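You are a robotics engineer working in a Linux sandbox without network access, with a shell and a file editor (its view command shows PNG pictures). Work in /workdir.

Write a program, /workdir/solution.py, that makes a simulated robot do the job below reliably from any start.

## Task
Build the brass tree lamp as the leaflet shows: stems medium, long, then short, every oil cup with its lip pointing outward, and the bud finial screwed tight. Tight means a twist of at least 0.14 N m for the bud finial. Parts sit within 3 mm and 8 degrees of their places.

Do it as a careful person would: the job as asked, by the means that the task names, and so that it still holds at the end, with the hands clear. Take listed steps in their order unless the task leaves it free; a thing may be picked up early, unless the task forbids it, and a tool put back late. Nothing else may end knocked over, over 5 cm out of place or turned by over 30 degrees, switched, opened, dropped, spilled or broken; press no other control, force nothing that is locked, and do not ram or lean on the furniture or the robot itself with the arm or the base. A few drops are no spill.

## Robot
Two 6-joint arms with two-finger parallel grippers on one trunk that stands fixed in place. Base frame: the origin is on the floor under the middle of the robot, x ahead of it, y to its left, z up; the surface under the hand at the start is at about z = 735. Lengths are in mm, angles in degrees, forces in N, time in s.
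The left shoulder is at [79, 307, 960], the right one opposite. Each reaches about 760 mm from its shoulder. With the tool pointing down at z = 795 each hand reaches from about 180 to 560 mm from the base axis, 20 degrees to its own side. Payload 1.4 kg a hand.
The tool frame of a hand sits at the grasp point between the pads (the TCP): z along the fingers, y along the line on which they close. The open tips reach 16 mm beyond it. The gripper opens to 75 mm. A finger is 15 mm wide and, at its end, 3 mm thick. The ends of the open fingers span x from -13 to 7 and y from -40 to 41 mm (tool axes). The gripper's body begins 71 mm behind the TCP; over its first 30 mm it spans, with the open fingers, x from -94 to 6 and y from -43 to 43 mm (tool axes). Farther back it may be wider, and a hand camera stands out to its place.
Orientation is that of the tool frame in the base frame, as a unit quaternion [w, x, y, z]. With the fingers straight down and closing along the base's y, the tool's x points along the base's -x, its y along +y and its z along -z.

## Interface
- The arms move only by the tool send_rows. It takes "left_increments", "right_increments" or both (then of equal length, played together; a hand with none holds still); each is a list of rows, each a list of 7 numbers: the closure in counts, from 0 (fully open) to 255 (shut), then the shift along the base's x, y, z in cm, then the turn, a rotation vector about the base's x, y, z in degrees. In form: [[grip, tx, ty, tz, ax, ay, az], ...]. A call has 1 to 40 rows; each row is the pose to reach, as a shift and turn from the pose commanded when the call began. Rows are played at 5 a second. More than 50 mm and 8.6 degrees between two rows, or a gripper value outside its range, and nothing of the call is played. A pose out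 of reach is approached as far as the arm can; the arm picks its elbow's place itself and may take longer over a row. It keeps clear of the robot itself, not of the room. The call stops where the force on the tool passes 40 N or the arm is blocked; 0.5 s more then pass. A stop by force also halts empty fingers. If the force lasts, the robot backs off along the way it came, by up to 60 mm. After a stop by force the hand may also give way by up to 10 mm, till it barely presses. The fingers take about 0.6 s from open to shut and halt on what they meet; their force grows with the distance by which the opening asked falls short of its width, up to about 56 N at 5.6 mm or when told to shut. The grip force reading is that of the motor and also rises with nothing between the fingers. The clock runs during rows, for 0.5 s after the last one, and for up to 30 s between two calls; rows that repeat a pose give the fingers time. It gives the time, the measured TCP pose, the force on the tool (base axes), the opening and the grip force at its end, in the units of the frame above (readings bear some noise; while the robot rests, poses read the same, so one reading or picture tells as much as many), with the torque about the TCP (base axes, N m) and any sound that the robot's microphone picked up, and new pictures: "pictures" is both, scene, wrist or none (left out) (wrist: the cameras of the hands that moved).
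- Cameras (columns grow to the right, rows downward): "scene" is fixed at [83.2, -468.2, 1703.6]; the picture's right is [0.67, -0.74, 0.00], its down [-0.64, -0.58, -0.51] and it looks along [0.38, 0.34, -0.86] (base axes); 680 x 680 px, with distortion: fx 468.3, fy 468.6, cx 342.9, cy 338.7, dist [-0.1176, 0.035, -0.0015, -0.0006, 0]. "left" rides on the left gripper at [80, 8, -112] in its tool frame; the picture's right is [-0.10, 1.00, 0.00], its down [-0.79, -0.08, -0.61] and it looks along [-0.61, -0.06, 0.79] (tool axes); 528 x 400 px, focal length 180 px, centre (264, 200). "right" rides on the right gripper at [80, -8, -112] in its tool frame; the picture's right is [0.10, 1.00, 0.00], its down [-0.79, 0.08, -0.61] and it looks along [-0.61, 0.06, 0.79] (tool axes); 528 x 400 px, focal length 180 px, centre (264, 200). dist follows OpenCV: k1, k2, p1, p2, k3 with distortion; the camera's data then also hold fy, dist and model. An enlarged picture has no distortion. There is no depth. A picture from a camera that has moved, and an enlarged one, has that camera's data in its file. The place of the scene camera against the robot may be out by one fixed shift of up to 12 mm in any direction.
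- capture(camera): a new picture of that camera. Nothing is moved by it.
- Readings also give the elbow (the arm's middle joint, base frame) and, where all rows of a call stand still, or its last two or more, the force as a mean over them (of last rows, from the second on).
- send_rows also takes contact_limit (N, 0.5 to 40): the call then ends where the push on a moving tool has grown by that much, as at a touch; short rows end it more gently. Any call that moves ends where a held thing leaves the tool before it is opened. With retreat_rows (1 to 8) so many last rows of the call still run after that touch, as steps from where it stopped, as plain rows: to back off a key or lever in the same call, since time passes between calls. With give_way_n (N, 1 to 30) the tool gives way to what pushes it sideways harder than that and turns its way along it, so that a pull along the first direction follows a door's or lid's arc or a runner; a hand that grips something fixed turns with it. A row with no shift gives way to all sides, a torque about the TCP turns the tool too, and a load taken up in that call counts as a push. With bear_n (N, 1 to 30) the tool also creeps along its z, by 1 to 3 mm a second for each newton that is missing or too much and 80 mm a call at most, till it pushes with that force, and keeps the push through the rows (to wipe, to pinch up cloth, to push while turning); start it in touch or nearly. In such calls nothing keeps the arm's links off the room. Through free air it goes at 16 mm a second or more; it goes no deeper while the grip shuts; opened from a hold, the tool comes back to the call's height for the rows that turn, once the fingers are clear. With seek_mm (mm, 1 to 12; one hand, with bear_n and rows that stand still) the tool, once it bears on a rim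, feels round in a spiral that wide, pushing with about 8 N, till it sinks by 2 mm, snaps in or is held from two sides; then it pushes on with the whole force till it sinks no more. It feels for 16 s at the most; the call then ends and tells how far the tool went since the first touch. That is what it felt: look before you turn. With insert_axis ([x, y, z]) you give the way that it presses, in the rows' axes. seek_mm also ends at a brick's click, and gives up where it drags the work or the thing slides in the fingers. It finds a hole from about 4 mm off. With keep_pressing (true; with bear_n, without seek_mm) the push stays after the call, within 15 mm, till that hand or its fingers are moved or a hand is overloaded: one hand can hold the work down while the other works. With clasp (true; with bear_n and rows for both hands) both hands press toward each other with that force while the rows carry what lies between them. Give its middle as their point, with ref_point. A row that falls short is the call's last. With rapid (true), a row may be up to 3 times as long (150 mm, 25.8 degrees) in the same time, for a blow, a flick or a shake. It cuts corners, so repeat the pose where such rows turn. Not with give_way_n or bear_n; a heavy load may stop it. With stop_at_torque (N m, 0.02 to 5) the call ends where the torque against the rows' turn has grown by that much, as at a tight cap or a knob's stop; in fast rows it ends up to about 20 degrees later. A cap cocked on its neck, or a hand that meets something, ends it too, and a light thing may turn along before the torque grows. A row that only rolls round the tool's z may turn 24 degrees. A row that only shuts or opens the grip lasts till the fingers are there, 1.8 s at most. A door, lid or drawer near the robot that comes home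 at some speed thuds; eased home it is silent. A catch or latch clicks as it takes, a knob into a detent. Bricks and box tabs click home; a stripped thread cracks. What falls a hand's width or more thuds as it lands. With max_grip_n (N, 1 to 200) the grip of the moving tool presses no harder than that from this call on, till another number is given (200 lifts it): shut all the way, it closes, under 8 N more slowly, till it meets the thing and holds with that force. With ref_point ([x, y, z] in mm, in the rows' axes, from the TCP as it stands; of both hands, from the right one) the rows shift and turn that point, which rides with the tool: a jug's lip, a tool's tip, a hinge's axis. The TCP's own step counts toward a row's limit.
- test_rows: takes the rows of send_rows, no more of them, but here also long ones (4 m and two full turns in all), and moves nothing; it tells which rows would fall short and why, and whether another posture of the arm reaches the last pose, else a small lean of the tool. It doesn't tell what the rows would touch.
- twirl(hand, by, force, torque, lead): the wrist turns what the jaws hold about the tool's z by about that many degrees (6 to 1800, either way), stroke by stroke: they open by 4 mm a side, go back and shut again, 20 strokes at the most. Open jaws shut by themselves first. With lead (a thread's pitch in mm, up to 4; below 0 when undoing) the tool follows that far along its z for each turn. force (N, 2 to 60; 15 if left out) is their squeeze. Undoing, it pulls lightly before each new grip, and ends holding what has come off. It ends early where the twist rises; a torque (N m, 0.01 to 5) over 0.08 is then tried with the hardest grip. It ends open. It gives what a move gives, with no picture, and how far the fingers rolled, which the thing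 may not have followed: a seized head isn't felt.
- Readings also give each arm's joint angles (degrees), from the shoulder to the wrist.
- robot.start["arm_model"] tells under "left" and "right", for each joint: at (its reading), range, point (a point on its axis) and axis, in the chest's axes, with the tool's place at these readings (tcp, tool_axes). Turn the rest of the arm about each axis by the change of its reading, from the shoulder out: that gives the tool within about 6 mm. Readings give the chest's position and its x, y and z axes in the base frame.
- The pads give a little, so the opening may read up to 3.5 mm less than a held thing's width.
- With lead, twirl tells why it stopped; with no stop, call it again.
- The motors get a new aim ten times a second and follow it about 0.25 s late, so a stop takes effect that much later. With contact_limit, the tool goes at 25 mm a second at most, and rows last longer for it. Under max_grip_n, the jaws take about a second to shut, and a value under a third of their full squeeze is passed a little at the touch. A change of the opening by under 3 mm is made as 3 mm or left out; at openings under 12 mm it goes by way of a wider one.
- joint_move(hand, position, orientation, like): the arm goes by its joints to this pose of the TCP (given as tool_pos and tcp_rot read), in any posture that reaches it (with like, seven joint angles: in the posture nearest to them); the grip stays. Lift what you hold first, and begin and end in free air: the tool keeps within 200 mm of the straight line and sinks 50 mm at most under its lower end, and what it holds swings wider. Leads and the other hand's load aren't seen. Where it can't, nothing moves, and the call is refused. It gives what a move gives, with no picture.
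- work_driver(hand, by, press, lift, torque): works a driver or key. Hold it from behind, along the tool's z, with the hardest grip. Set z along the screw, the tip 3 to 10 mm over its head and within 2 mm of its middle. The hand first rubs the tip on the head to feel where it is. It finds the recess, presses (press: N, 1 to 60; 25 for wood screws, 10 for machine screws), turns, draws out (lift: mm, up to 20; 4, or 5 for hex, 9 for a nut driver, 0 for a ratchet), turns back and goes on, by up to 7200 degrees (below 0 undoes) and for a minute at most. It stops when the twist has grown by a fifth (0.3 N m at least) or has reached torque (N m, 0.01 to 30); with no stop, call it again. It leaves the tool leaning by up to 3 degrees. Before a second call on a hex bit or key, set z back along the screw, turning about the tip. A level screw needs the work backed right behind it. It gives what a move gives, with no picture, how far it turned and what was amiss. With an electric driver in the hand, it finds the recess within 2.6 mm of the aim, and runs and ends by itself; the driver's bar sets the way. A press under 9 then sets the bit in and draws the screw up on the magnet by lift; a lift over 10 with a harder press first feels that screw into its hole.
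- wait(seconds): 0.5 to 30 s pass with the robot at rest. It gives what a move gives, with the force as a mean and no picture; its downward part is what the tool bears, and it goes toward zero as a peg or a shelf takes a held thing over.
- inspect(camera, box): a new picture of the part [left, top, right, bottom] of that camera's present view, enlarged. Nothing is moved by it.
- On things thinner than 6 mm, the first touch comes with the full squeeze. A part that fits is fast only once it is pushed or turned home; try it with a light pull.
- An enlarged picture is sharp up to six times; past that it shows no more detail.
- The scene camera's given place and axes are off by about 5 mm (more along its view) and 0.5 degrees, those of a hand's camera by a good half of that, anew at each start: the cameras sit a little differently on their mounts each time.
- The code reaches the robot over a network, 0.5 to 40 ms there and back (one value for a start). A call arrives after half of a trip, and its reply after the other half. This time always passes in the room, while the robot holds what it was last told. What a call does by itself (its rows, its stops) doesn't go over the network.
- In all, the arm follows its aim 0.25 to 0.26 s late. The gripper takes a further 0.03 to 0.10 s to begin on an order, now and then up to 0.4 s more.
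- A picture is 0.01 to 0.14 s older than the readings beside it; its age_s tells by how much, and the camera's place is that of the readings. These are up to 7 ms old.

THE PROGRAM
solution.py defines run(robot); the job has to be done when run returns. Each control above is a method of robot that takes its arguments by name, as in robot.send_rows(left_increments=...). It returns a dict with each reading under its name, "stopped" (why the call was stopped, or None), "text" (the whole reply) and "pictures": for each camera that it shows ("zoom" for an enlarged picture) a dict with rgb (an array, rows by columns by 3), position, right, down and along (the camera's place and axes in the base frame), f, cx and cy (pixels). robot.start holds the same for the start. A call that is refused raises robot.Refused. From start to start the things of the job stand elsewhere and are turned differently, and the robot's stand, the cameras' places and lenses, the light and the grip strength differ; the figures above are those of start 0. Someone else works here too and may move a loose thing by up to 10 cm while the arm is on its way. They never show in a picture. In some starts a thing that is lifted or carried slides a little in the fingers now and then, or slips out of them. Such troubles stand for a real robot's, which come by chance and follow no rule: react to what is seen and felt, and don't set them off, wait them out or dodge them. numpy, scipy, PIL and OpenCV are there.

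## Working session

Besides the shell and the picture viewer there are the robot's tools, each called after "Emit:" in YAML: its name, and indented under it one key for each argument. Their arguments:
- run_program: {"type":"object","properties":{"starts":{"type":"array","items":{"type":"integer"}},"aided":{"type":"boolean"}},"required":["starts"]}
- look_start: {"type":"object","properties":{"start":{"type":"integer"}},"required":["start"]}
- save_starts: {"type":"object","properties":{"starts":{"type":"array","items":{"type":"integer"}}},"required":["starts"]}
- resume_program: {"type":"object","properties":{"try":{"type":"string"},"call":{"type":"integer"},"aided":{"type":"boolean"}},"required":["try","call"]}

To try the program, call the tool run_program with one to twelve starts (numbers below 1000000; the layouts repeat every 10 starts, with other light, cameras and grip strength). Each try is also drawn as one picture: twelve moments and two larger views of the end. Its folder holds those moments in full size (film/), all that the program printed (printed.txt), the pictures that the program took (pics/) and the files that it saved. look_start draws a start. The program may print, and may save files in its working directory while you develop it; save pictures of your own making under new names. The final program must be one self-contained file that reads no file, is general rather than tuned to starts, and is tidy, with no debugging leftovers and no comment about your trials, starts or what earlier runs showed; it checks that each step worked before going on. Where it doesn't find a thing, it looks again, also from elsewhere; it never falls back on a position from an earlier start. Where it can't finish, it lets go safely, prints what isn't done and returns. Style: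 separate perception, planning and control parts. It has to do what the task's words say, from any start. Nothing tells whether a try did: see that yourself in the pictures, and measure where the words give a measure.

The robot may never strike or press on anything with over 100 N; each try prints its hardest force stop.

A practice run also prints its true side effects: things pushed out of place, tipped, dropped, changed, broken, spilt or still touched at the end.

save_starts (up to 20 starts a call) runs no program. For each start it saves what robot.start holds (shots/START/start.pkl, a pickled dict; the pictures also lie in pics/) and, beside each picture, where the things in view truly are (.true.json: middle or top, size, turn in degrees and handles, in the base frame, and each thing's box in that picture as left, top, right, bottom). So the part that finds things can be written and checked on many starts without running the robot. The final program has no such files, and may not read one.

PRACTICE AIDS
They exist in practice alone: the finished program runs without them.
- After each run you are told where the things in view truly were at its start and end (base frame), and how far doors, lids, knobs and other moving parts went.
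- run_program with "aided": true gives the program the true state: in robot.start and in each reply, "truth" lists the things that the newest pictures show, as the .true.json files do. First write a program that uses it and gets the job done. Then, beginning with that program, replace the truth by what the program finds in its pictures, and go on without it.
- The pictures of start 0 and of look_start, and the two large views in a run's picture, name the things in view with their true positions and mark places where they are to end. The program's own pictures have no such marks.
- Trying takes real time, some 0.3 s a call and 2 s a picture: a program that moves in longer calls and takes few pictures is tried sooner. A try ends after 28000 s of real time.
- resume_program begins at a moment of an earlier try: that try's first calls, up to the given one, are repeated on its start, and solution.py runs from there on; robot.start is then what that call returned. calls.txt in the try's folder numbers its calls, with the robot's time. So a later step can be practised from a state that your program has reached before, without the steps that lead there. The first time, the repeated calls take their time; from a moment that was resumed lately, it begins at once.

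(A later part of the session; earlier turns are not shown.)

```bash
cd /workdir; cat dev/src/c_vision.py
```

```text
# ======================================================================================
# Perception: fitting outlines of known shapes to pictures
# ======================================================================================

FIXED = (0.0,) * 6
GIRTH_DOUBT = 0.3


class Body:
    """Something with an uncertain pose. spread: its doubt in degrees about, and mm along, x, y, z."""

    def __init__(self, pieces, pose, spread=FIXED, colour="brass", kind=None):
        self.pieces, self.pose, self.spread = pieces, pose, spread
        self.colour, self.kind = colour, kind
        self.covariance = None
        self.match = 0.0

    @classmethod
    def of(cls, kind, pose, spread=FIXED):
        return cls(kind.pieces, pose, spread, kind=kind)

    @property
    def middle(self):
        return self.pose[:3, :3] @ self.kind.middle + self.pose[:3, 3]

    @property
    def points(self):
        return apply(self.pose, self.kind.points)


def colour_map(rgb, colour):
    """How much each pixel looks like brass, a green board, a cup's light rim, a white wick or the dark gripper."""
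    r, g, b = np.moveaxis(cv2.GaussianBlur(rgb, (0, 0), 0.7).astype(np.float32), 2, 0)
    if colour == "green":
        return np.clip((g - (r + b) / 2) / (g + 8) / 0.2, -0.5, 1.5)
    if colour == "white":
        return np.clip((b / (np.maximum(r, g) + 8) - 0.35) / 0.4, 0, 1)
    if colour == "dark":
        return np.clip(2.6 - np.log(np.maximum(g, b) + 10) / 2, 0, 1) * 2
    yellow = np.clip(((np.minimum(1.15 * r, g) - b) / (g + 8) - 0.14) / 0.4, 0, 1)
    glare = np.clip((np.minimum(r, g + 10) - 205) / 40, 0, 1)
    brass = np.minimum(yellow + glare, 1)
    return brass / 2 + np.log(r + g + 30) * 1.2 if colour == "rim" else brass


class Picture:
    """A pinhole picture.

    eye: the Body that holds its camera's pose. Things may be hidden by the camera's own hand, which
    rides with it, by the other arm, both given as (pose, Shell) pairs, and by ledges, the solids of the room.
    """

    def __init__(self, rgb, focal, centre, eye, own_hand=(), other_arm=(), ledges=()):
        self.rgb, self.focal, self.centre = rgb, focal, np.asarray(centre, float)
        self.eye, self.other_arm, self.ledges = eye, other_arm, ledges
        self.own_hand = [(invert(pose) @ eye.pose, shell) for pose, shell in own_hand]
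        self.size = np.array(rgb.shape[1::-1])
        self._maps = {}

    @property
    def screens(self):
        """The robot's shells, each with the camera's pose in its frame."""
        return self.own_hand + [(invert(pose) @ self.eye.pose, shell) for pose, shell in self.other_arm]

    def loosened(self, doubt):
        """The same picture with a camera of its own, which a fit may shift by about that much."""
        picture = copy.copy(self)
        picture.eye = Body([], self.eye.pose, (0, 0, 0) + (doubt,) * 3)
        return picture

    def map(self, colour):
        if colour not in self._maps:
            self._maps[colour] = colour_map(self.rgb, colour)
        return self._maps[colour]

    def local(self, points):
        return (points - self.eye.pose[:3, 3]) @ self.eye.pose[:3, :3]

    def project(self, points):
        local = self.local(points)
        return self.centre + self.focal * local[..., :2] / np.maximum(local[..., 2:], 1.0), local[..., 2]

    def on_plane(self, pixels, z):
        """Where the rays through the pixels meet the level plane at z."""
        pixels = np.asarray(pixels, float)
        rays = np.concatenate([(pixels - self.centre) / self.focal, np.ones_like(pixels[..., :1])], -1)
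        rays, origin = rays @ self.eye.pose[:3, :3].T, self.eye.pose[:3, 3]
        return origin + rays * (z - origin[2]) / np.minimum(rays[..., 2:], -1e-3)

    def pixels_per_mm(self, point):
        return self.focal / max(self.local(point)[2], 20.0)

    def shows(self, points):
        pixels, depth = self.project(points)
        seen = (depth > 15) & ((pixels > 3) & (pixels < self.size - 4)).all(-1)
        local = self.local(points)
        for camera, shell in self.screens:
            for solid in shell.solids:
                seen[seen] = ~solid.hides(camera[:3, 3], apply(camera, local[seen]), margin=0.8)
        for solid in self.ledges:
            seen[seen] = ~solid.hides(self.eye.pose[:3, 3], points[seen])
        return seen

    def clear_view(self, body, clutter):
        """The share of the part that is in view and apart from the clutter."""
        points = body.points[::4]
        return np.mean(self.shows(points) & (self.sample(self.mask(clutter), self.project(points)[0])[:, 0] == 0))

    def screened(self):
        """The mask of the pixels at the rim and of those that the robot itself may cover."""
        mask = self.mask([Body([solid.corners for solid in shell.solids], self.eye.pose @ invert(camera))
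                          for camera, shell in self.screens])
        return cv2.rectangle(mask, (0, 0), tuple(int(side) - 1 for side in self.size), 1, 1)

    @staticmethod
    def sample(image, pixels):
        grid = pixels.astype(np.float32).reshape(len(pixels), -1, 2)
        return cv2.remap(image, grid, None, cv2.INTER_LINEAR, borderMode=cv2.BORDER_REPLICATE)

    def in_front(self, points):
        """The corners of that part of a convex piece which lies in front of the camera."""
        ahead = self.local(points)[:, 2] - 12
        if ahead.min() > 0:
            return points
        some = np.arange(0, len(points), len(points) // 24 + 1)
        i, j = (some[index] for index in np.nonzero((ahead[some, None] > 0) & (ahead[some] <= 0)))
        return np.vstack([points[ahead > 0], points[i] + (points[j] - points[i]) * (ahead[i] / (ahead[i] - ahead[j]))[:, None]])

    def hulls(self, body):
        """For each convex piece: the points, pixels and depths of its outline's corners."""
        for piece in body.pieces:
            points = self.in_front(apply(body.pose, piece))
            pixels, depth = self.project(points)
            if len(points) > 2 and (pixels.max(0) > 0).all() and (pixels.min(0) < self.size).all():
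                order = cv2.convexHull(pixels.astype(np.float32), returnPoints=False)[:, 0]
                yield points[order], pixels[order], depth[order]

    def mask(self, bodies):
        mask = np.zeros(self.rgb.shape[:2], np.uint8)
        for body in bodies:
            for _, pixels, _ in self.hulls(body):
                cv2.fillConvexPoly(mask, np.round(pixels * 16).astype(np.int32), 1, shift=4)
        return mask

    def outline(self, body, clutter=None, step=3.0):
        """Points, pixels and outward normals along the visible outline, where it is clear of the clutter mask."""
        rows = [np.zeros((0, 7))]
        mask = np.zeros(self.rgb.shape[:2], np.uint8) if clutter is None else clutter.copy()
        for points, pixels, depth in self.hulls(body):
            cv2.fillConvexPoly(mask, np.round(pixels * 16).astype(np.int32), 1, shift=4)
            sides = np.roll(pixels, -1, 0) - pixels
            lengths = norm(sides) + 1e-9
            ends = np.cumsum(lengths)
            along = np.arange(step / 2, ends[-1], step)
            i = np.searchsorted(ends, along)
            j = (i + 1) % len(pixels)
            share = 1 - (ends[i] - along) / lengths[i]
            blend = (share * depth[i] / (share * depth[i] + (1 - share) * depth[j]))[:, None]
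            rows.append(np.hstack([points[i] * (1 - blend) + points[j] * blend,
                                   pixels[i] + share[:, None] * sides[i],
                                   sides[i][:, ::-1] * [1, -1] / lengths[i, None]]))
        rows = np.vstack(rows)
        rows = rows[((rows[:, 3:5] > 3) & (rows[:, 3:5] < self.size - 4)).all(1)]
        u, v = np.round(rows[:, 3:5] + 2 * rows[:, 5:]).astype(int).T
        rows = rows[mask[v, u] == 0]
        rows = rows[self.shows(rows[:, :3])]
        return rows[:, :3], rows[:, 3:5], rows[:, 5:]

    def edge_offsets(self, colour, pixels, normals, reach):
        """How far along each normal the colour ends, and how clear that edge is (0 to 1)."""
        steps = np.arange(-int(reach) - 2, int(reach) + 3)
        profile = self.sample(self.map(colour), pixels[:, None] + steps[:, None] * normals[:, None])
        drop = profile[:, :-4] - profile[:, 4:]
        best = np.argmax(drop * (1 - 0.6 * (steps[2:-2] / (reach + 1)) ** 2), 1)
        clarity = np.clip((drop[np.arange(len(best)), best] - 0.12) / 0.3, 0, 1)
        offsets = steps[2:-2][best].astype(float)
        half = 1.5 if self.focal < 250 else 2.0
        for _ in range(2):
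            steps = offsets[:, None] + np.linspace(half, -half, 7)
            light = (self.sample(self.rgb, pixels[:, None] + steps[..., None] * normals[:, None]) / 16.0) ** 2
            contrast = np.maximum.accumulate(norm(light - light[:, :1]), 1)
            offsets += (((contrast.sum(1) / (contrast[:, -1] + 1) - 0.5) / 6 - 0.5) * 2 * half).clip(-0.7, 0.7)
        return offsets, clarity


def looks_into(picture, cup):
    return angle_between(picture.eye.pose[:3, 3] - cup.middle, cup.pose[:3, 2]) < 75


def edge_sources(picture, body, clutter):
    """The things whose outlines show for a body, each with the mask of where they do not.

    A cup shows its rim as well, but not its wall where that mirrors the table.
    """
    if body.kind is not CUP or not looks_into(picture, body):
        return [(body, clutter)]
    rim = Body(CUP_TOP, body.pose, colour="rim")
    inside = cv2.erode(picture.mask([body]), np.ones((3, 3), np.uint8))
    mirroring = inside & (1 - picture.mask([rim])) & (picture.map("brass") < 0.4)
    return [(body, clutter | cv2.dilate(mirroring, np.ones((9, 9), np.uint8))), (rim, clutter | (1 - inside))]


def edge_equations(picture, body, clutter, reach):
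    """Measured edge offsets of a body, with their rates of change under twists of body and camera, and with its girth."""
    points, pixels, normals = picture.outline(body, clutter)
    if len(points) == 0:
        return None
    offsets, clarity = picture.edge_offsets(body.colour, pixels, normals, reach)
    depths = picture.local(points)[:, 2:]
    rate = np.c_[picture.focal * normals, -((pixels - picture.centre) * normals).sum(1)] / depths @ picture.eye.pose[:3, :3].T
    rates = [np.c_[np.radians(np.cross(points - item.pose[:3, 3], rate)), rate] for item in (body, picture.eye)]
    return offsets, clarity, rates[0], -rates[1], picture.focal / depths[:, 0]


def fit(pictures, bodies, reaches, clutter=()):
    """Moves the bodies and cameras, within their spreads, till the outlines lie on the edges.

    reaches: how far to look for edges in each round, in pixels. Each body's match becomes
    the share of its visible outline that then lies on an edge. Brass mirrors what is round it,
    so in each picture it may look a little thinner or stouter than it is.
    """
    items = list(dict.fromkeys([*bodies, *(picture.eye for picture in pictures)]))
    slots = {item: slice(6 * i, 6 * i + 6) for i, item in enumerate(items)}
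    priors = [item.pose for item in items]
    pairs = list(itertools.product(pictures, enumerate(bodies)))
    girth_doubts = [GIRTH_DOUBT * (body.colour == "brass") for _, (_, body) in pairs]
    stiffness = np.maximum(np.concatenate([item.spread for item in items] + [girth_doubts]), 1e-3) ** -2.0
    still = {picture: picture.mask(clutter) for picture in pictures}
    for body in bodies:
        body.match = 0.0
    for reach in reaches:
        blocks = []
        for girth, (picture, (index, body)) in enumerate(pairs, 6 * len(items)):
            others = [other for other in bodies if other is not body and other.colour == "brass"]
            for source, hidden in edge_sources(picture, body, still[picture] | picture.mask(others)):
                found = edge_equations(picture, source, hidden, reach)
                if found is not None:
                    rates = np.zeros((len(found[0]), len(stiffness)))
                    rates[:, slots[body]], rates[:, slots[picture.eye]], rates[:, girth] = found[2:]
                    blocks.append((*found[:2], rates, np.full(len(rates), index)))
        if not blocks:
            return
        offsets, clarity, rates, owners = (np.concatenate(column) for column in zip(*blocks))
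        drift = np.concatenate([twist_between(prior, item.pose) for prior, item in zip(priors, items)] + [np.zeros(len(pairs))])
        scale, change = max(0.7, reach / 4), np.zeros(len(stiffness))
        for _ in range(5):
            weights = clarity / (scale ** 2 + (offsets - rates @ change) ** 2) / 4
            information = rates.T @ (rates * weights[:, None]) + np.diag(stiffness)
            change = np.linalg.solve(information, rates.T @ (weights * offsets) - stiffness * drift)
        for item in items:
            item.pose = nudge(item.pose, change[slots[item]])
    on_edge = (clarity > 0.3) * np.clip(2.2 - np.abs(offsets - rates @ change), 0, 1)
    covariance = np.linalg.inv(information)
    for item in items:
        item.covariance = covariance[slots[item], slots[item]]
    for index, body in enumerate(bodies):
        body.match = on_edge[owners == index].sum() / (np.count_nonzero(owners == index) + 5)


def edge_scores(picture, body, ways, clutter=()):
    """How well the body's outline lies on the picture's edges after each of the shifts."""
    outlines = [(source.colour, *picture.outline(source, hidden))
                for source, hidden in edge_sources(picture, body, picture.mask(clutter))]
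    points = outlines[0][1]
    if len(points) < 10:
        return np.ones(len(ways))
    shifts = picture.project(points.mean(0) + ways)[0] - picture.project(points.mean(0))[0]
    step, every, scores = max(1.0, np.abs(shifts).max() / 25), len(points) // 150 + 1, 0
    for colour, _, pixels, normals in (outline for outline in outlines if len(outline[1])):
        image = cv2.GaussianBlur(picture.map(colour), (0, 0), step * 0.6)
        inner, outer = (picture.sample(image, shifts[:, None] + (pixels + side * step * normals)[::every])
                        for side in (-1, 1))
        scores = scores + (inner - outer).clip(-0.6, 0.6).sum(1)
    return scores


def ways_across(picture, radius):
    """Shifts across the view, up to radius mm, and how much each is favoured."""
    steps = np.linspace(-radius, radius, 41)
    ways = box(steps, steps, [0]) @ picture.eye.pose[:3, :3].T
    return ways, 1 - 0.25 * (norm(ways) / radius) ** 2


def image_shift(picture, body, radius, clutter=()):
    """The shift across the view, up to radius mm, that best lays the body's outline on the picture's edges."""
    ways, favour = ways_across(picture, radius)
    return ways[np.argmax(edge_scores(picture, body, ways, clutter) * favour)]


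def align_side_view(picture, base, part, first_eye, clutter):
    """Shifts the camera of a second picture, and the part along the first one's line of sight, till both bodies fit."""
    ways, favour = ways_across(picture, 14)
    depths, ray = np.linspace(-8, 8, 17), part.middle - first_eye.pose[:3, 3]
    slides = np.outer(depths, ray / norm(ray))
    scores = edge_scores(picture, part, (slides[:, None] + ways).reshape(-1, 3), [base, *clutter]).reshape(len(depths), -1)
    scores = (scores * (1 - (depths[:, None] / 20) ** 2) + edge_scores(picture, base, ways, [part, *clutter])) * favour
    slide, way = np.unravel_index(np.argmax(scores), scores.shape)
    picture.eye.pose, part.pose = shift(-ways[way]) @ picture.eye.pose, shift(slides[slide]) @ part.pose


def best_turn(pictures, body, clutter=()):
    """The turn about its own axis that best lays the lip or the arms of a part on brass, and a wick on white."""
    angles = wrap(np.arange(0, 360 / body.kind.folds, 4.0), 360 / body.kind.folds)
    poses = body.pose @ turn("z", angles)
    score = -np.abs(angles) / 2000

    def evidence(picture, colour, points, hiding):
        pixels = picture.project(apply(poses, points))[0]
        seen = picture.shows(apply(poses, points).reshape(-1, 3)).reshape(len(angles), -1)
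        seen &= picture.sample(picture.mask(hiding), pixels) == 0
        return ((picture.sample(picture.map(colour), pixels) - 0.3) * seen).mean(1)

    for picture in pictures:
        extras = body.kind.extra_clusters.reshape(-1, 3)[::3]
        score += evidence(picture, "brass", extras, [Body(body.kind.core, body.pose), *clutter])
        if body.kind is CUP and looks_into(picture, body):
            middle, left, right = (evidence(picture, "white", WICK + [0, y, 0], []) for y in (0, 3.8, -3.8))
            score += middle - np.maximum(left, right)
    return turn("z", angles[np.argmax(score)])


def track(picture, body, radius, clutter=(), any_turn=False):
    """Fits one body that is known to within radius mm."""
    way = image_shift(picture, body, radius, clutter)
    ray = body.middle + way - picture.eye.pose[:3, 3]
    stiff = ray / np.square(body.spread[3:])
    body.pose = shift(way - ray * (stiff @ way) / (stiff @ ray)) @ body.pose
    if any_turn and body.kind.reach:
        body.pose = body.pose @ best_turn([picture], body, clutter)
    for _ in range(2 * (any_turn and body.kind is CUP)):
        fit([picture], [body], (12, 8, 4), clutter)
        body.pose = body.pose @ best_turn([picture], body, clutter)
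    fit([picture], [body], (12, 8, 6, 4, 3, 3), clutter)


def measured(picture, body, radius, spread, clutter=(), any_turn=False):
    """A copy of the part, fitted to the picture; it may lie up to radius mm from where it is thought to be."""
    copies = []
    for way, share in [(np.zeros(3), 1.0)] + [(way, 0.4) for way in ring(radius * 0.6, 0, 5)]:
        copied = Body.of(body.kind, shift(way) @ body.pose, spread)
        track(picture, copied, radius * share, clutter, any_turn)
        copied.match *= min(1.0, brass_share([picture], copied) / 0.7)
        copies.append(copied)
        if copied.match > 0.7:
            break
    best = max(copies, key=lambda copied: copied.match + 0.04 * (copied is copies[0]))
    if not body.kind.folds:
        best.pose = make_pose(aligned(body.pose, best.pose[:3, 2])[:3, :3], best.pose[:3, 3])
    return best


def find_mount(picture, opening):
    """Fits the picture's camera, given in the tool frame, to the fingers that it shows."""
    tips, roots = (Body([apply(finger, piece) for finger in finger_poses(opening) for piece in pieces],
                        np.eye(4), colour="dark") for pieces in (FINGER_PIECES[:2], FINGER_PIECES[2:]))
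    picture.eye.pose = shift(-image_shift(picture, tips, 9.0, [roots])) @ picture.eye.pose
    fit([picture], [tips], (12, 8, 6, 4, 3, 3), [roots])
    return tips.match


def board_body(size, pose, spread=FIXED):
    return Body([box((-size[0] / 2, size[0] / 2), (-size[1] / 2, size[1] / 2), [0])], pose, spread, "green")


def find_board(picture, size, near_y):
    """Looks for a green board of that size in the table's half round near_y; gives its rough pose."""
    cell = 4.0
    xs, ys = np.arange(150, 850, cell), np.arange(near_y - 450, near_y + 450, cell)
    ground = box(xs, ys, [BOARD_Z])
    pixels = picture.project(ground)[0].reshape(len(xs), len(ys), 2)
    green = picture.sample(picture.map("green"), pixels)
    seen = picture.shows(ground).reshape(green.shape)
    brass = picture.sample(picture.map("brass"), pixels) > 0.6
    evidence = (np.clip((green - 0.6) * 4, -1, 1) * (seen & ~brass)).astype(np.float32)
    half = int(max(size) / 2 / cell) + 12
    offsets = box(np.arange(-half, half + 1), np.arange(-half, half + 1), [0]) * cell
    evidence = cv2.copyMakeBorder(evidence, half, half, half, half, cv2.BORDER_CONSTANT, value=0)
    best = (-np.inf,)
    for yaw in np.arange(-21, 22, 3.0):
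        outside = (np.abs(apply(turn("z", -yaw), offsets)[:, :2]) - np.divide(size, 2)).max(1)
        template = np.select([outside < 0, outside < 25], [1, -1], 0).reshape(2 * half + 1, -1)
        _, score, _, (j, i) = cv2.minMaxLoc(cv2.matchTemplate(evidence, template.astype(np.float32), cv2.TM_CCORR))
        best = max(best, (score * cell ** 2 / np.prod(size), xs[i], ys[j], yaw))
    score, x, y, yaw = best
    return shift(x, y, BOARD_Z) @ turn("z", yaw) if score > 0.35 else None


def board_shift(picture, body, radius):
    """The level shift, up to radius mm, that best lays the lowest ring of a round body on brass."""
    steps = np.arange(-radius, radius + 1, 5.0)
    shifts, size = box(steps, steps, [0]), body.kind.corners[:, 0].max()
    inner, outer = (picture.sample(picture.map("brass"), picture.project(
        shifts[:, None] + apply(body.pose, ring(size + gap, 5, 24)))[0]).mean(1) for gap in (-8, 8))
    return shifts[np.argmax(inner - outer)]


def resting_attitudes(kind, tilt):
    """The attitudes in which to look for a part that rests at this tilt."""
    for azimuth in np.arange(0, 180 if kind.reversible else 360, 22.5) if tilt % 180 else [0]:
        step = 45 if tilt % 180 else 7.5 if kind.reach else 15
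        for roll in np.arange(0, 360 / kind.folds, step) if kind.folds else [0]:
            yield turn("z", azimuth) @ turn("y", tilt) @ turn("z", roll)


def resting_spread(pose, height_doubt=0.8):
    if tilt_of(pose) < 5:
        return 0.3, 0.3, 10, 8, 8, height_doubt
    return ((3, 3) if tilt_of(pose) > 165 else (10, 10)) + (10, 8, 8, height_doubt + 0.7)


class Blob:
    """A patch of brass pixels. unseen: the mask of the picture's pixels that tell nothing."""

    def __init__(self, picture, mask, unseen):
        self.picture, self.mask, self.unseen = picture, mask, unseen
        self.pixels = np.argwhere(mask)[:, ::-1]
        self.centre = self.pixels.mean(0)
        self.spot = picture.on_plane(self.centre, BOARD_Z + 8)
        self.scale = picture.pixels_per_mm(self.spot)
        self.area = len(self.pixels) / self.scale ** 2
        self.cut = np.count_nonzero(cv2.dilate(mask, np.ones((7, 7), np.uint8)) & unseen) / np.sqrt(len(self.pixels))

    def covered(self, mask):
        return mask[self.pixels[:, 1], self.pixels[:, 0]].mean()

    def guesses(self, kind, tilt, support):
        """Poses in which such a part would look most like the blob, as (score, Body), the best first."""
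        picture, zoom = self.picture, min(1.0, 0.9 / self.scale)
        half = int((kind.radius * 1.5 + 8) * self.scale * zoom)
        slack = int(np.ptp(self.pixels, axis=0).max() * zoom / 2)
        crop, size = np.c_[np.eye(2) * zoom, half + slack - self.centre * zoom], (2 * (half + slack),) * 2
        brass = cv2.warpAffine(self.mask.astype(np.float32), crop, size)
        seen = cv2.warpAffine(1 - 0.8 * self.unseen.astype(np.float32), crop, size, borderValue=0.2)
        canvas = Picture(np.zeros((2 * half, 2 * half), np.uint8), picture.focal * zoom,
                         (picture.centre - self.centre) * zoom + half, picture.eye)
        rim = np.ones((2 * int(4 * self.scale * zoom) + 1,) * 2, np.uint8)
        guesses, floor = [], support(self.spot)
        for attitude in resting_attitudes(kind, tilt):
            middle = attitude[:3, :3] @ kind.middle
            height = middle[2] - (kind.corners @ attitude[2, :3]).min()
            body = Body.of(kind, shift(picture.on_plane(self.centre, floor + height) - middle) @ attitude, resting_spread(attitude))
            mask = canvas.mask([body])
            inside, whole, around = (cv2.matchTemplate(image, template.astype(np.float32), cv2.TM_CCORR) for image, template
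                                     in ((brass, mask), (seen, mask), (brass, cv2.dilate(mask, rim) - mask)))
            _, score, _, place = cv2.minMaxLoc(inside / (whole + around + 0.15 * (brass.sum() - inside) + 1))
            pixel = self.centre + (np.array(place) - slack) / zoom
            height += support(picture.on_plane(pixel, BOARD_Z + height))
            body.pose = shift(picture.on_plane(pixel, height) - middle) @ attitude
            guesses.append((score, body))
        return sorted(guesses, key=lambda guess: -guess[0])


def brass_blobs(picture, unseen, explained, zone):
    """The blobs of a part's size that lie in the zone and that the explained bodies do not account for."""
    unseen = unseen | cv2.dilate(picture.mask(explained), np.ones((9, 9), np.uint8))
    brass = cv2.morphologyEx((picture.map("brass") > 0.45).astype(np.uint8), cv2.MORPH_CLOSE, np.ones((5, 5), np.uint8))
    brass = cv2.morphologyEx(brass & (1 - unseen), cv2.MORPH_OPEN, np.ones((3, 3), np.uint8))
    count, labels, stats, _ = cv2.connectedComponentsWithStats(brass)
    blobs = [Blob(picture, (labels == label).astype(np.uint8), unseen)
             for label in range(1, count) if stats[label, cv2.CC_STAT_AREA] > 60]
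    return [blob for blob in blobs if zone.distance(blob.spot) < 0 and 350 < blob.area < 14000
            and norm(blob.spot - picture.eye.pose[:3, 3]) < 500]


def brass_share(pictures, body):
    """The share of the body's visible bulk that looks like brass."""
    inner = body.middle + (body.points - body.middle) * (1.0 if body.kind.reach else 0.7)
    values = []
    for picture in pictures:
        points = inner[picture.shows(inner)]
        if len(points):
            values.extend(picture.sample(picture.map("brass"), picture.project(points)[0])[:, 0] > 0.4)
    return np.mean(values) if values else 0.0


def explain_blob(pictures, blob, kinds, known, support):
    """The parts that could explain a blob, fitted to all the pictures; the best match first."""
    guesses = []
    for kind, tilt in [(kind, tilt) for kind in kinds for tilt in kind.tilts]:
        plain, slanting = max([score for score, _ in guesses], default=0), bool(tilt % 180)
        if blob.area > (1400 if kind.reach else 0) and not (kind.folds and slanting and plain > 0.93):
            guesses += blob.guesses(kind, tilt, support)[:(1, 2, 2, 5)[2 * slanting + bool(kind.folds)]]
    top = max([score for score, _ in guesses], default=0)
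    bodies = [body for score, body in guesses if score > max(top - 0.2, 0.45)]
    for body in bodies:
        views = [picture.loosened(1.2) for picture in pictures if picture.shows(body.points[::8]).any()]
        fit(views, [body], (10, 6, 4), known)
        if body.kind is CUP:
            body.pose = body.pose @ best_turn(views, body, known)
        fit(views, [body], (4, 3, 2), known)
        body.match *= min(1.0, brass_share(views, body) / 0.8) * blob.covered(blob.picture.mask([body])) ** 0.15
        body.match -= 0.09 * (tilt_of(body.pose) > 12)
    return sorted((body for body in bodies if body.match > 0.45), key=lambda body: -body.match)


def find_parts(pictures, wanted, known, ignored, support, zone):
    """Finds loose parts.

    wanted: their kinds, one entry for each part; known: brass that is accounted for; ignored: Bodies whose
    pixels do not count; support(point): the height of the surface there; zone: the Convex that parts lie in.
    """
    unseen = {picture: picture.mask(ignored) | picture.screened() for picture in pictures}
    findings = []
    for _ in range(2 * len(wanted) + 4):
        explained = known + [bodies[0] for bodies in findings]
        blobs = [blob for picture in pictures for blob in brass_blobs(picture, unseen[picture], explained, zone)]
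        if not blobs:
            break
        blob = max(blobs, key=lambda blob: np.sqrt(blob.scale) * blob.area ** 0.3 / (1 + 2 * blob.cut))
        bodies = explain_blob(pictures, blob, list(dict.fromkeys(wanted)), explained, support)
        if bodies and all(norm(bodies[0].middle - other[0].middle) > 22 for other in findings):
            findings.append(bodies)
        else:
            unseen[blob.picture] |= blob.mask
    options = [[next((body for body in bodies if body.kind is kind), None) for kind in wanted] for bodies in findings]
    matches = np.array([[body.match if body else 0 for body in row] for row in options]).reshape(-1, len(wanted))
    return [options[i][j] for i, j in zip(*linear_sum_assignment(-matches ** 2)) if matches[i, j] > 0.5]
```

```bash
cd /workdir; cat dev/src/g_build.py
```

```text
class Handling:
    """Takes loose parts and sets them down."""

    def __init__(self, shop):
        self.shop, self.scene = shop, shop.scene

    def sees(self, arm, part, radius):
        """Measures a loose part from where the arm is; tells whether it lies within the radius."""
        picture = self.shop.picture(arm, np.vstack([part.points + way for way in ring(radius, 0, 4)]))
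        seen = measured(picture, self.scene.settled(part), radius, resting_spread(part.pose, 1.5), self.shop.brass(part), radius > 8)
        log('look', part.kind.name, '%.2f' % seen.match, twist_between(part.pose, seen.pose))  #dbg
        if seen.match > 0.55:
            part.pose = seen.pose
        return seen.match > 0.55

    def look_in_hand(self, arm):
        """Measures how the held part sits in the fingers."""
        load = arm.load
        picture = self.shop.picture(arm, np.vstack([load.points, load.points - 8 * UP]))
        load.pose = picture.eye.pose @ invert(arm.model.mount) @ arm.in_hand
        seen = measured(picture, load, 10, IN_HAND_SPREAD, self.shop.brass())
        in_hand = arm.model.mount @ invert(picture.eye.pose) @ seen.pose
        log('in hand', load.kind.name, '%.2f' % seen.match, twist_between(arm.in_hand, in_hand), 'width %.1f' % arm.opening)  #dbg
        if seen.match > 0.45:
            arm.in_hand = in_hand

    def above_ground(self, tool, opening):
        """The tool pose, lifted a little if its fingertips would graze the table or a board."""
        tips = np.vstack([apply(tool @ finger, np.vstack(FINGER_SECTIONS[:2])) for finger in finger_poses(opening)])
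        return shift(0, 0, np.clip(max(self.scene.support(tip) + 2 - tip[2] for tip in tips), 0, 4)) @ tool

    def take(self, move):
        """Takes a loose part and lifts it."""
        arm, part, shop = move.arm, move.part, self.shop
        kind, height = part.kind, hover_height(part.pose)
        shop.last_seen = part.middle
        arm.set_opening(move.opening)
        shop.travel(arm, raised(part.pose @ move.grasp, height))
        overview = shop.learn_posture(arm)
        if not self.sees(arm, part, 15):
            shop.lose(part)
            raise Setback(f"the {kind.name} is not where it was")
        shop.mind_strays(overview)
        obstacles = self.scene.obstacles(part)
        if best_placing(arm.model, obstacles, part.pose[None], invert(move.grasp), move.opening, [height]) is None:
            raise Setback(f"the {kind.name} needs another grasp")
        above = shift(0, 0, kind.radius + 8 if not kind.reach else 35)
        arm.slide(above @ part.pose @ move.grasp)
        if not self.sees(arm, part, 5):
            shop.lose(part)
            raise Setback(f"the {kind.name} is not under the hand")
        tool = self.above_ground(part.pose @ move.grasp, move.opening)
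        arm.slide(above @ tool)
        if arm.slide(tool, speed=40, contact_limit=14) and norm(arm.tool[:3, 3] - tool[:3, 3]) > 5:
            raise Setback(f"the fingers met something on the way to the {kind.name}")
        in_hand = invert(arm.tool) @ part.pose
        arm.shut(CARRY_SQUEEZE)
        log('gripped', kind.name, 'width %.1f of %.1f' % (arm.opening, move.width), twist_between(tool, arm.tool))  #dbg
        if abs(arm.opening - move.width) > 5:
            shop.lose(part)
            arm.open(move.opening)
            raise Setback(f"the fingers did not close on the {kind.name}")
        self.scene.loose.remove(part)
        off_centre = apply(in_hand @ move.grasp, GRIP_POINT[None])[0, 1]
        arm.held, arm.in_hand, arm.taken_from = kind, shift(0, -off_centre, 0) @ in_hand, part.pose
        arm.slide(raised(arm.tool, height))
        self.look_in_hand(arm)

    def set_down(self, arm, poses, falls=False):
        """Stands or lays the held part at the handiest of the poses; gives it, unless it falls over there."""
        kind, opening, shop = arm.held, min(arm.opening + 16, MAX_OPENING), self.shop
        pose = best_placing(arm.model, self.scene.obstacles(), poses, arm.in_hand, opening)
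        if pose is None:
            raise Setback(f"no way to set the {kind.name} down")
        shop.travel(arm, raised(pose @ invert(arm.in_hand), HOVER_Z))
        shop.mind_strays(shop.learn_posture(arm))
        if any(cdist(stray, apply(pose, kind.points)).min() < 5 for stray in self.scene.strays) or \
                best_placing(arm.model, self.scene.obstacles(), pose[None], arm.in_hand, opening) is None:
            raise Setback(f"the spot for the {kind.name} is not free")
        for height in (45, 14):
            tool = shift(0, 0, height) @ pose @ invert(arm.in_hand)
            if arm.slide(tool) or norm((arm.tool - tool)[:3, 3]) > 6:
                raise Setback(f"something is in the way of the {kind.name}")
        self.look_in_hand(arm)
        pose = nearest_equal(kind, pose, arm.load.pose)
        arm.slide(shift(0, 0, 8) @ pose @ invert(arm.in_hand), speed=40)
        arm.slide(shift(0, 0, -1) @ pose @ invert(arm.in_hand), speed=20)
        arm.relax()
        show_now(self.shop, arm, 'down')  #dbg
        part = Body.of(kind, pose)
        arm.open(opening)
        arm.slide(raised(arm.tool, HOVER_Z))
        if falls:
            self.shop.last_seen = part.middle
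            return None
        self.scene.loose.append(part)
        self.sees(arm, part, 12)
        return part

    def put_down(self, arm):
        """Gets rid of the held part at any free spot, upright if that can be."""
        kind, obstacles = arm.held, self.scene.obstacles()
        spots = list(itertools.islice(free_spots(self.scene, obstacles, kind, [arm], 25), 4))
        for attitude in (np.eye(4), turn("y", 180.0 * kind.reversible), arm.taken_from) if spots else ():
            poses = np.concatenate([resting_at(kind, turn("z", AROUND) @ attitude, spot) for spot in spots])
            if best_placing(arm.model, obstacles, poses, arm.in_hand, arm.opening + 16) is not None:
                return self.set_down(arm, poses)
        return self.set_down(arm, arm.taken_from[None])

    def fetch(self, parts, goal_costs, early=False):
        """Brings the handiest of the parts toward the builder's hand, by way of stops; tells whether it is there.

        early: the part is only to be brought to a stop.
        """
        name, shop = parts[0].kind.name, self.shop
        for _ in range(4):
            moves = [plan_move(self.scene, part, goal_costs, shop.builder, shop.helper, early) for part in parts]
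            move = min(filter(None, moves), key=lambda move: move.cost, default=None)
            if move is None:
                for part in parts:
                    shop.lose(part)
                raise Setback(f"no way to take the {name}")
            log('MOVE', describe(move, move.part))  #dbg
            self.scene.failed_grasps.append(move.part.pose @ move.grasp)
            self.take(move)
            self.scene.failed_grasps.pop()
            if move.stop is None:
                return True
            parts = [self.set_down(move.arm, move.part.kind.equals(move.stop), move.falls)]
            if early or move.falls:
                return False
        raise Setback(f"the {name} does not come to stand")


class Fitting:
    """Puts the part that the builder holds in its place on the lamp, and checks it there."""

    def __init__(self, shop, handling):
        self.shop, self.scene, self.handling = shop, shop.scene, handling
        self.builder, self.helper = shop.builder, shop.helper
        self.side_view = False
        self.unchecked = None

    def watch(self, target):
        """Brings the helper's camera to look across the builder's line of sight."""
        sight = bearing(target - self.builder.model.camera(self.builder.joints)[:3, 3])
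        across = np.clip(wrap(sight + 160, 180) - 70, -110, -30)
        self.side_view = self.shop.view(self.helper, target, across, 50, 260, beside_other=True)

    def sight(self, base, place, part=None):
        """Measures a part, or else the held one, and the base that it goes on, as the builder's camera sees them."""
        builder, shop = self.builder, self.shop
        points = np.vstack([(part or builder.load).points, ring(30, -35, 8) + (base.pose @ place)[:3, 3]])
        pictures = [shop.picture(builder, points)]
        tool = pictures[0].eye.pose @ invert(builder.model.mount)
        seen = Body.of(base.kind, base.pose, (1.5, 1.5, 4, 3, 3, 2) if base.kind.reach else (0.4, 0.4, 3, 3, 3, 2))
        stems = [stem for stem in self.scene.fitted if base.kind is FOOT and stem.kind.reversible and stem is not part]
        seen.pieces = seen.pieces + [apply(invert(base.pose) @ stem.pose, piece) for stem in stems for piece in stem.pieces]
        clutter = shop.brass(base, part, *stems)
        if part is None:
            load = Body.of(builder.held, tool @ builder.in_hand, IN_HAND_SPREAD)
        else:
            load = Body.of(part.kind, part.pose, (3, 3, 6, 3, 3, 2))
        way = shift(image_shift(pictures[0], seen, 8, clutter + [load]))
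        seen.pose, load.pose = way @ seen.pose, way @ load.pose if part else load.pose
        fit(pictures, [load, seen], (12, 8, 5), clutter)
        if part and part.kind.folds:
            load.pose = load.pose @ best_turn(pictures, load, clutter + [seen])
        if self.side_view:
            pictures.append(shop.picture(self.helper, points, (0.3, 0.3, 0.3, 5, 5, 5)))
            align_side_view(pictures[1], seen, load, pictures[0].eye, clutter)
        fit(pictures, [load, seen], (8, 6, 4, 3, 3), clutter)
        if part is None:
            log('sight %.2f %.2f' % (load.match, seen.match), twist_between(builder.in_hand, invert(tool) @ load.pose))  #dbg
            builder.in_hand = invert(tool) @ load.pose
        return load, seen

    def line_up(self, base, place):
        """Steers the held part to the place by sight; gives the base as it was seen."""
        builder, kind = self.builder, self.builder.held
        for tolerance in (0, 1.0, 1.3, 1.6, 2.0, 2.5):
            load, seen = self.sight(base, place)
            if min(load.match, seen.match) < 0.35:
                raise Setback(f"the {kind.name} and its place are not to be seen")
            goal = seen.pose @ place
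            if not kind.folds:
                goal = shift(goal[:3, 3] - load.pose[:3, 3]) @ aligned(load.pose, goal[:3, 2])
            error = twist_between(load.pose, goal)
            log('line up', error, 'base', twist_between(base.pose, seen.pose))  #dbg
            step = error * (0.6 if tolerance else 1.0)
            step[5] *= not tolerance or abs(error[5]) > 3
            tool = nudge(builder.load.pose, step) @ invert(builder.in_hand)
            builder.shift_aim(twist_between(builder.tool, tool), 15)
            if norm(error[3:5]) < tolerance and norm(error[:3]) < 1.5 * tolerance:
                return seen
        raise Setback(f"the {kind.name} does not line up")

    def insert(self, base, place, depth, slack):
        """Lines the held part up at a place, given in the frame of the base, and lowers it by the depth.

        It may fall short of that by the slack. Gives the base as it was seen.
        """
        builder, goal = self.builder, base.pose @ place
        self.shop.travel(builder, shift(0, 0, 22) @ goal @ invert(builder.in_hand))
        self.handling.look_in_hand(builder)
        builder.slide(shift(0, 0, 6) @ goal @ invert(builder.in_hand), 40)
        self.watch(goal[:3, 3])
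        for _ in range(3):
            seen = self.line_up(base, place)
            down = -seen.pose[:3, 2]
            way = depth + (seen.pose @ place - builder.load.pose)[:3, 3] @ down
            went = builder.push(down * (way + 1), 18)
            log('inserted %.1f of %.1f' % (went, way))  #dbg
            show_now(self.shop, builder, 'entered')  #dbg
            if went > way - slack:
                return seen
            builder.push(-down * (way + 1), 30)
        raise Setback(f"the {builder.held.name} does not go into its place")

    def over_rod(self, kind):
        """The heights through which the hand lowers a part down the rod."""
        top = self.scene.foot.pose[2, 3] + ROD_HEIGHT + kind.grip_height
        return [top + 30, top - 20, top - 70]

    def start_on_rod(self, depth, slack):
        """Brings the held part by the depth over the rod's end; gives the way down the rod."""
        builder, scene, kind = self.builder, self.scene, self.builder.held
        seat = best_placing(builder.model, scene.obstacles(), kind.equals(scene.seat(kind)), builder.in_hand,
                            builder.opening + 16, self.over_rod(kind))
        if seat is None:
            raise Setback(f"the {kind.name} does not sit well in the fingers")
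        if seat[2, 2] < 0:
            seat, builder.in_hand = seat @ kind.flip, builder.in_hand @ kind.flip
        place = invert(scene.foot.pose) @ seat
        place[2, 3] = ROD_HEIGHT + HOVER_GAP
        self.unchecked = scene.foot, Body.of(kind, scene.seat(kind))
        if kind is FINIAL:
            self.unchecked[1].pose = scene.foot.pose @ shift(0, 0, ROD_HEIGHT - depth)
        return -self.insert(scene.foot, place, HOVER_GAP + depth, slack).pose[:3, 2]

    def release(self):
        """Lets the held part go in its place, backs off and checks it."""
        base, part = self.unchecked
        self.builder.relax()
        show_now(self.shop, self.builder, 'seated')  #dbg
        self.builder.open(self.builder.opening + 16)
        self.scene.fitted.append(part)
        self.shop.withdraw(self.builder)
        if not self.check(base, part):
            raise Setback(f"the {part.kind.name} did not stay in its place")

    def thread(self):
        """Slides the held stem or crown down the rod."""
        builder, seat = self.builder, self.scene.seat(self.builder.held)
        down = self.start_on_rod(14, 4.0)
        for short, speed in ((16, 50), (4, 18)):
            builder.push(down * max(builder.load.pose[2, 3] - seat[2, 3] - short, 1), speed)
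        self.release()

    def seat_cup(self, crown, socket):
        """Lowers the held cup into the socket; if the crown has crept round, the cup brings it back."""
        builder, scene, place = self.builder, self.scene, invert(crown.pose) @ socket
        if best_placing(builder.model, scene.obstacles(), socket[None], builder.in_hand, builder.opening + 16,
                        [hover_height(socket)]) is None:
            raise Setback("the cup does not sit well in the fingers")
        self.unchecked = crown, Body.of(CUP, socket)
        depth = SOCKET_RIM - SOCKET_FLOOR + 6
        seen = self.insert(crown, shift(0, 0, depth) @ place, depth, 2.7)
        back = wrap(bearing(scene.seat(crown.kind)[:3, 0]) - bearing(seen.pose[:3, 0]), 360 / crown.kind.folds)
        back = np.clip(back, -20, 20) if abs(back) > 3 else 0.0
        log('crown back', back)  #dbg
        if back:
            builder.swing(seen.pose[:3, 3], back)
        scene.move_crown(crown, (turn("z", back) @ seen.pose)[:3, :3])
        self.unchecked[1].pose = crown.pose @ place
        self.release()

    def sightings(self, base, part, from_here):
        """The poses of a part on the lamp, measured against its base, from one side after the other."""
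        builder, place = self.builder, invert(base.pose) @ part.pose
        outward = bearing(part.middle - builder.model.shoulder[:3, 3])
        for azimuth in [None] * from_here + [0, 45, -45]:
            if azimuth is not None:
                self.side_view = False
                if not self.shop.view(builder, part.middle, outward + azimuth, 35 if part.kind is CUP else 50, 190):
                    continue
            seen, under = self.sight(base, place, part)
            log('CHECK', part.kind.name, '%.2f %.2f' % (seen.match, under.match), twist_between(place, invert(under.pose) @ seen.pose), 'base', twist_between(base.pose, under.pose))  #dbg
            if seen.match > 0.55:
                yield base.pose @ invert(under.pose) @ seen.pose if under.match > 0.5 else seen.pose

    def check(self, base, part, from_here=True):
        """Tells whether a fitted part sits well. One that does not counts as loose or, if unseen, as missing."""
        scene, pose = self.scene, None
        for pose in self.sightings(base, part, from_here):
            if sits_well(part, pose):
                if part.kind.reach:
                    scene.move_crown(part, pose[:3, :3])
                self.unchecked = None
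                return True
        scene.fitted.remove(part)
        self.shop.last_seen, self.unchecked = part.middle, None
        if pose is not None and part.kind is CUP:
            scene.loose.append(Body.of(CUP, pose))
        return False

    def review(self):
        """After a setback at the lamp: finds the foot again, and looks whether the part has dropped into its place."""
        base, part = self.unchecked
        offset = invert(base.pose) @ part.pose
        self.shop.find_foot()
        part.pose = base.pose @ offset
        if part not in self.scene.fitted and part.kind in self.shop.missing():
            self.scene.fitted.append(part)
        if part in self.scene.fitted:
            self.check(base, part, from_here=False)
        self.unchecked = None


class Screwing:
    """Screws the finial down the rod, stroke by stroke."""

    def __init__(self, shop, fitting):
        self.shop, self.scene, self.builder, self.fitting = shop, shop.scene, shop.builder, fitting
        self.idle_lags = []

    def start(self):
        """Sets the held finial on the rod's end, turns it back, and then forward till the thread has taken."""
        builder, fitting = self.builder, self.fitting
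        fitting.start_on_rod(THREAD_LEAD_IN, 3.0)
        fitting.side_view = False
        self.shop.park(self.shop.helper)
        builder.push(-UP, 18)
        point = builder.load.pose[:3, 3]
        forward, back = turning_range(builder.model, self.scene.obstacles(), builder.tool, point, builder.opening + 16)
        log('first stroke', forward, back)  #dbg
        builder.swing(point, back)
        builder.swing(point, -min(back - forward, back + 45, 120), 0.5)
        fitting.release()

    def grip(self, finial, tool):
        """Swings the open hand round the finial to that pose and grips; gives the gap left under the finial."""
        builder, stem = self.builder, self.scene.on_rod(SHORT)
        builder.swing(finial.pose[:3, 3], wrap(bearing(tool[:3, 1]) - bearing(builder.tool[:3, 1])))
        seen, under = self.fitting.sight(stem, invert(stem.pose) @ finial.pose, finial)
        if seen.match < 0.4:
            self.fitting.unchecked = self.scene.foot, finial
            raise Setback("the finial is not to be seen on the rod")
        way = (seen.pose - finial.pose)[:3, 3]
        builder.slide(shift(way) @ tool, 30)
        builder.shut(SCREW_SQUEEZE)
        if abs(builder.opening - FINIAL.grip_width) > 4:
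            raise Setback("the fingers did not close on the finial")
        finial.pose = shift(way) @ finial.pose
        log('grip %.2f %.2f' % (seen.match, under.match), way, 'gap %.1f' % (seen.pose[2, 3] - under.pose[2, 3] - SHORT.height), 'z %.1f' % seen.pose[2, 3], 'w %.1f' % builder.opening)  #dbg
        return seen.pose[2, 3] - under.pose[2, 3] - SHORT.height

    def stroke(self, finial, angle):
        """Turns the gripped finial clockwise by the angle; tells whether a rising twist stopped that."""
        builder, sink = self.builder, THREAD_PITCH * angle / 360
        stopped = builder.swing(finial.pose[:3, 3], -angle, sink + 0.4, stop_at_torque=SEATING_TORQUE)
        log('stroke', angle, stopped and 'STOP', builder.lag, builder.reading('moment'))  #dbg
        if stopped and "torque" not in stopped:
            raise Setback(f"the hand stopped in a stroke: {stopped}")
        if not stopped:
            self.idle_lags.append(builder.lag[2])
        return bool(stopped)

    def pull_tight(self, finial, angle):
        """Turns on in small steps till the soft wrist trails by as much as a tight finial makes it; tells if it did."""
        builder, idle = self.builder, np.median(self.idle_lags or [0.5])
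        for _ in range(int(min(angle, 72) / 3)):
            builder.swing(finial.pose[:3, 3], -3.0)
            log('  twist', builder.lag, builder.reading('moment'), 'w %.1f' % builder.opening)  #dbg
            if builder.lag[2] - idle > TIGHT_LAG:
                return True
        return False

    def tighten(self):
        builder, finial = self.builder, self.scene.on_rod(FINIAL)
        obstacles, stiff = self.scene.obstacles(finial), False
        self.fitting.side_view = False
        self.shop.park(self.shop.helper)
        tool, angle = plan_stroke(builder.model, obstacles, finial, SCREW_OPENING)
        if angle < 30:
            raise Setback("there is no room to turn the finial")
        midway = turn_about(finial.pose[:3, 3], -angle / 2) @ tool
        builder.set_opening(SCREW_OPENING + 10)
        self.shop.travel(builder, shift(clear_way(builder.model, obstacles, midway, SCREW_OPENING)) @ midway)
        builder.slide(midway, 60)
        for _ in range(int(360 * 10 / angle)):
            tool, angle = plan_stroke(builder.model, obstacles, finial, SCREW_OPENING, tool)
            gap, tight = self.grip(finial, tool), False
            checkpoint(self.assembly, 'stroke')  #dbg
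            if not stiff:
                stiff = self.stroke(finial, angle)
            elif gap < 3.5:
                tight, stiff = self.pull_tight(finial, angle), False
            else:
                stiff = self.back_off(finial, angle)
            builder.open(SCREW_OPENING)
            if tight:
                builder.swing(finial.pose[:3, 3], wrap(bearing(midway[:3, 1]) - bearing(builder.tool[:3, 1])))
                self.shop.withdraw(self.builder)
                return
        raise Setback("the finial does not come tight")

    def back_off(self, finial, angle):
        """Undoes a finial that binds before it is down, as one does that has started askew."""
        builder, point = self.builder, finial.pose[:3, 3]
        for _ in range(2):
            builder.open(SCREW_OPENING)
            builder.swing(point, -angle)
            builder.shut(SCREW_SQUEEZE)
            builder.swing(point, angle, -THREAD_PITCH * angle / 360)
        return False


class Assembly:
    """Goes through the leaflet's steps, and picks up the thread after each setback."""

    def __init__(self, robot):
        self.shop = Workshop(robot)
        self.scene, self.builder = self.shop.scene, self.shop.builder
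        self.handling = Handling(self.shop)
        self.fitting = Fitting(self.shop, self.handling)
        self.screwing = Screwing(self.shop, self.fitting)
        self.screwing.assembly = self  #dbg
        self.surveyed = self.tight = self.checked = False

    def look_round(self):
        self.shop.get_bearings()
        self.shop.survey()
        self.surveyed = True

    def loose(self, kind):
        """The loose parts of a kind; missing ones are searched for first."""
        self.shop.search(kind)
        parts = [part for part in self.scene.loose if part.kind is kind]
        if not parts:
            raise Setback(f"no {kind.name} is to be found")
        return parts

    def rod_costs(self, kind):
        scene = self.scene
        return fitting_costs(self.builder.model, scene.obstacles(), kind, scene.seat(kind), self.fitting.over_rod(kind))

    def clear_behind(self):
        """Brings forward the parts to which the growing lamp would bar the way."""
        for kind in STACK[2:]:
            part = self.loose(kind)[0]
            if self.shop.arm_for(part.middle) is self.builder:
                now, later = (picking_costs(self.builder.model, scene.obstacles(part), part)[0].min()
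                              for scene in (self.scene, self.scene.finished()))
                log('behind', part.kind.name, now, later)  #dbg
                if later > now + 2:
                    self.handling.fetch([part], self.rod_costs(kind), early=True)

    def stack(self, kind):
        if kind is LOWER_CROWN:
            self.clear_behind()
        if self.handling.fetch(self.loose(kind), self.rod_costs(kind)):
            (self.screwing.start if kind is FINIAL else self.fitting.thread)()

    def hang_cup(self, crown):
        """Fills the farthest free socket; a cup that sits badly in one is set right first."""
        scene, cups = self.scene, self.loose(CUP)
        free = [socket for socket, cup in zip(sockets_of(crown), scene.cups_on(crown)) if cup is None]
        socket = max(free, key=lambda socket: norm(socket[:3, 3] - self.builder.model.shoulder[:3, 3]))
        for stray, near in itertools.product(cups, free):
            if norm(stray.middle - near[:3, 3]) < 40:
                socket, cups = near, [stray]
        costs = fitting_costs(self.builder.model, scene.obstacles(cups[0]), CUP, socket, [hover_height(socket)])
        if self.handling.fetch(cups, costs):
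            self.fitting.seat_cup(crown, socket)

    def tighten(self):
        self.screwing.tighten()
        self.tight = True

    def check_cups(self):
        """Looks once more at every cup of the finished lamp."""
        crowns = [self.scene.on_rod(kind) for kind in CROWN_YAW]
        cups = [(crown, cup) for crown in crowns for cup in self.scene.cups_on(crown)]
        self.checked = all([self.fitting.check(crown, cup, from_here=False) for crown, cup in cups])

    def steps_left(self):
        """The steps that are not done, in their order, as (description, action)."""
        if not self.surveyed:
            yield "finding the parts", self.look_round
        for kind in STACK:
            part = self.scene.on_rod(kind)
            if part is None:
                yield f"fitting the {kind.name}", functools.partial(self.stack, kind)
            for _ in range(self.scene.cups_on(part).count(None) if part else kind.folds):
                yield f"setting a cup on the {kind.name}", functools.partial(self.hang_cup, part)
        if not self.tight:
            yield "tightening the finial", self.tighten
        if not self.checked:
            yield "checking the cups", self.check_cups

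    def free_hands(self):
        """Brings both hands, empty, into free air. A part that is on the rod already is let go there."""
        shop, scene = self.shop, self.scene
        for arm in shop.arms:
            if arm.closure == 255 and (not arm.held or scene.round_rod(arm.load)):
                shop.last_seen = arm.tool[:3, 3]
                arm.open(arm.opening + 16)
            if grip_z(arm.tool) < HOVER_Z - 5 and not scene.near_rod(arm.tool[:3, 3]):
                arm.slide(raised(arm.tool, HOVER_Z))
            elif not arm.held and scene.obstacles().clearance(arm.shells(arm.joints[None]))[0] < 10:
                shop.withdraw(arm)
            if arm.held:
                self.handling.put_down(arm)

    def build(self):
        """Works till the lamp is done, or till many tries in a row bring it no farther."""
        fewest, tries = np.inf, 0
        while steps := list(self.steps_left()):
            fewest, tries = min(fewest, len(steps)), 0 if len(steps) < fewest else tries + 1
            if tries > MOST_TRIES:
                return
            description, action = steps[0]
            checkpoint(self, description)  #dbg
            try:
                if self.surveyed:
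                    self.free_hands()
                    self.shop.examine_strays()
                (self.fitting.review if self.fitting.unchecked else action)()
            except (Setback, ValueError) as setback:
                print(f"Setback in {description}: {setback}")
                log('SETBACK', setback, '' if isinstance(setback, Setback) else traceback.format_exc())  #dbg

    def leave(self):
        """Lets go of whatever is held and takes both hands away from the lamp."""
        for action in (self.free_hands, self.free_hands, *(functools.partial(self.shop.park, arm) for arm in self.shop.arms)):
            try:
                action()
            except (Setback, ValueError) as setback:
                print(f"Setback in taking the hands away: {setback}")


def run(robot):
    robot = Spy(robot)  #dbg
    assembly = Assembly(robot)
    assembly = resumed(robot, assembly)  #dbg
    assembly.build()
    assembly.leave()
    undone = list(dict.fromkeys(description for description, _ in assembly.steps_left()))
    print("Not done: " + "; ".join(undone) if undone else "The lamp is built and the finial is tight.")
```

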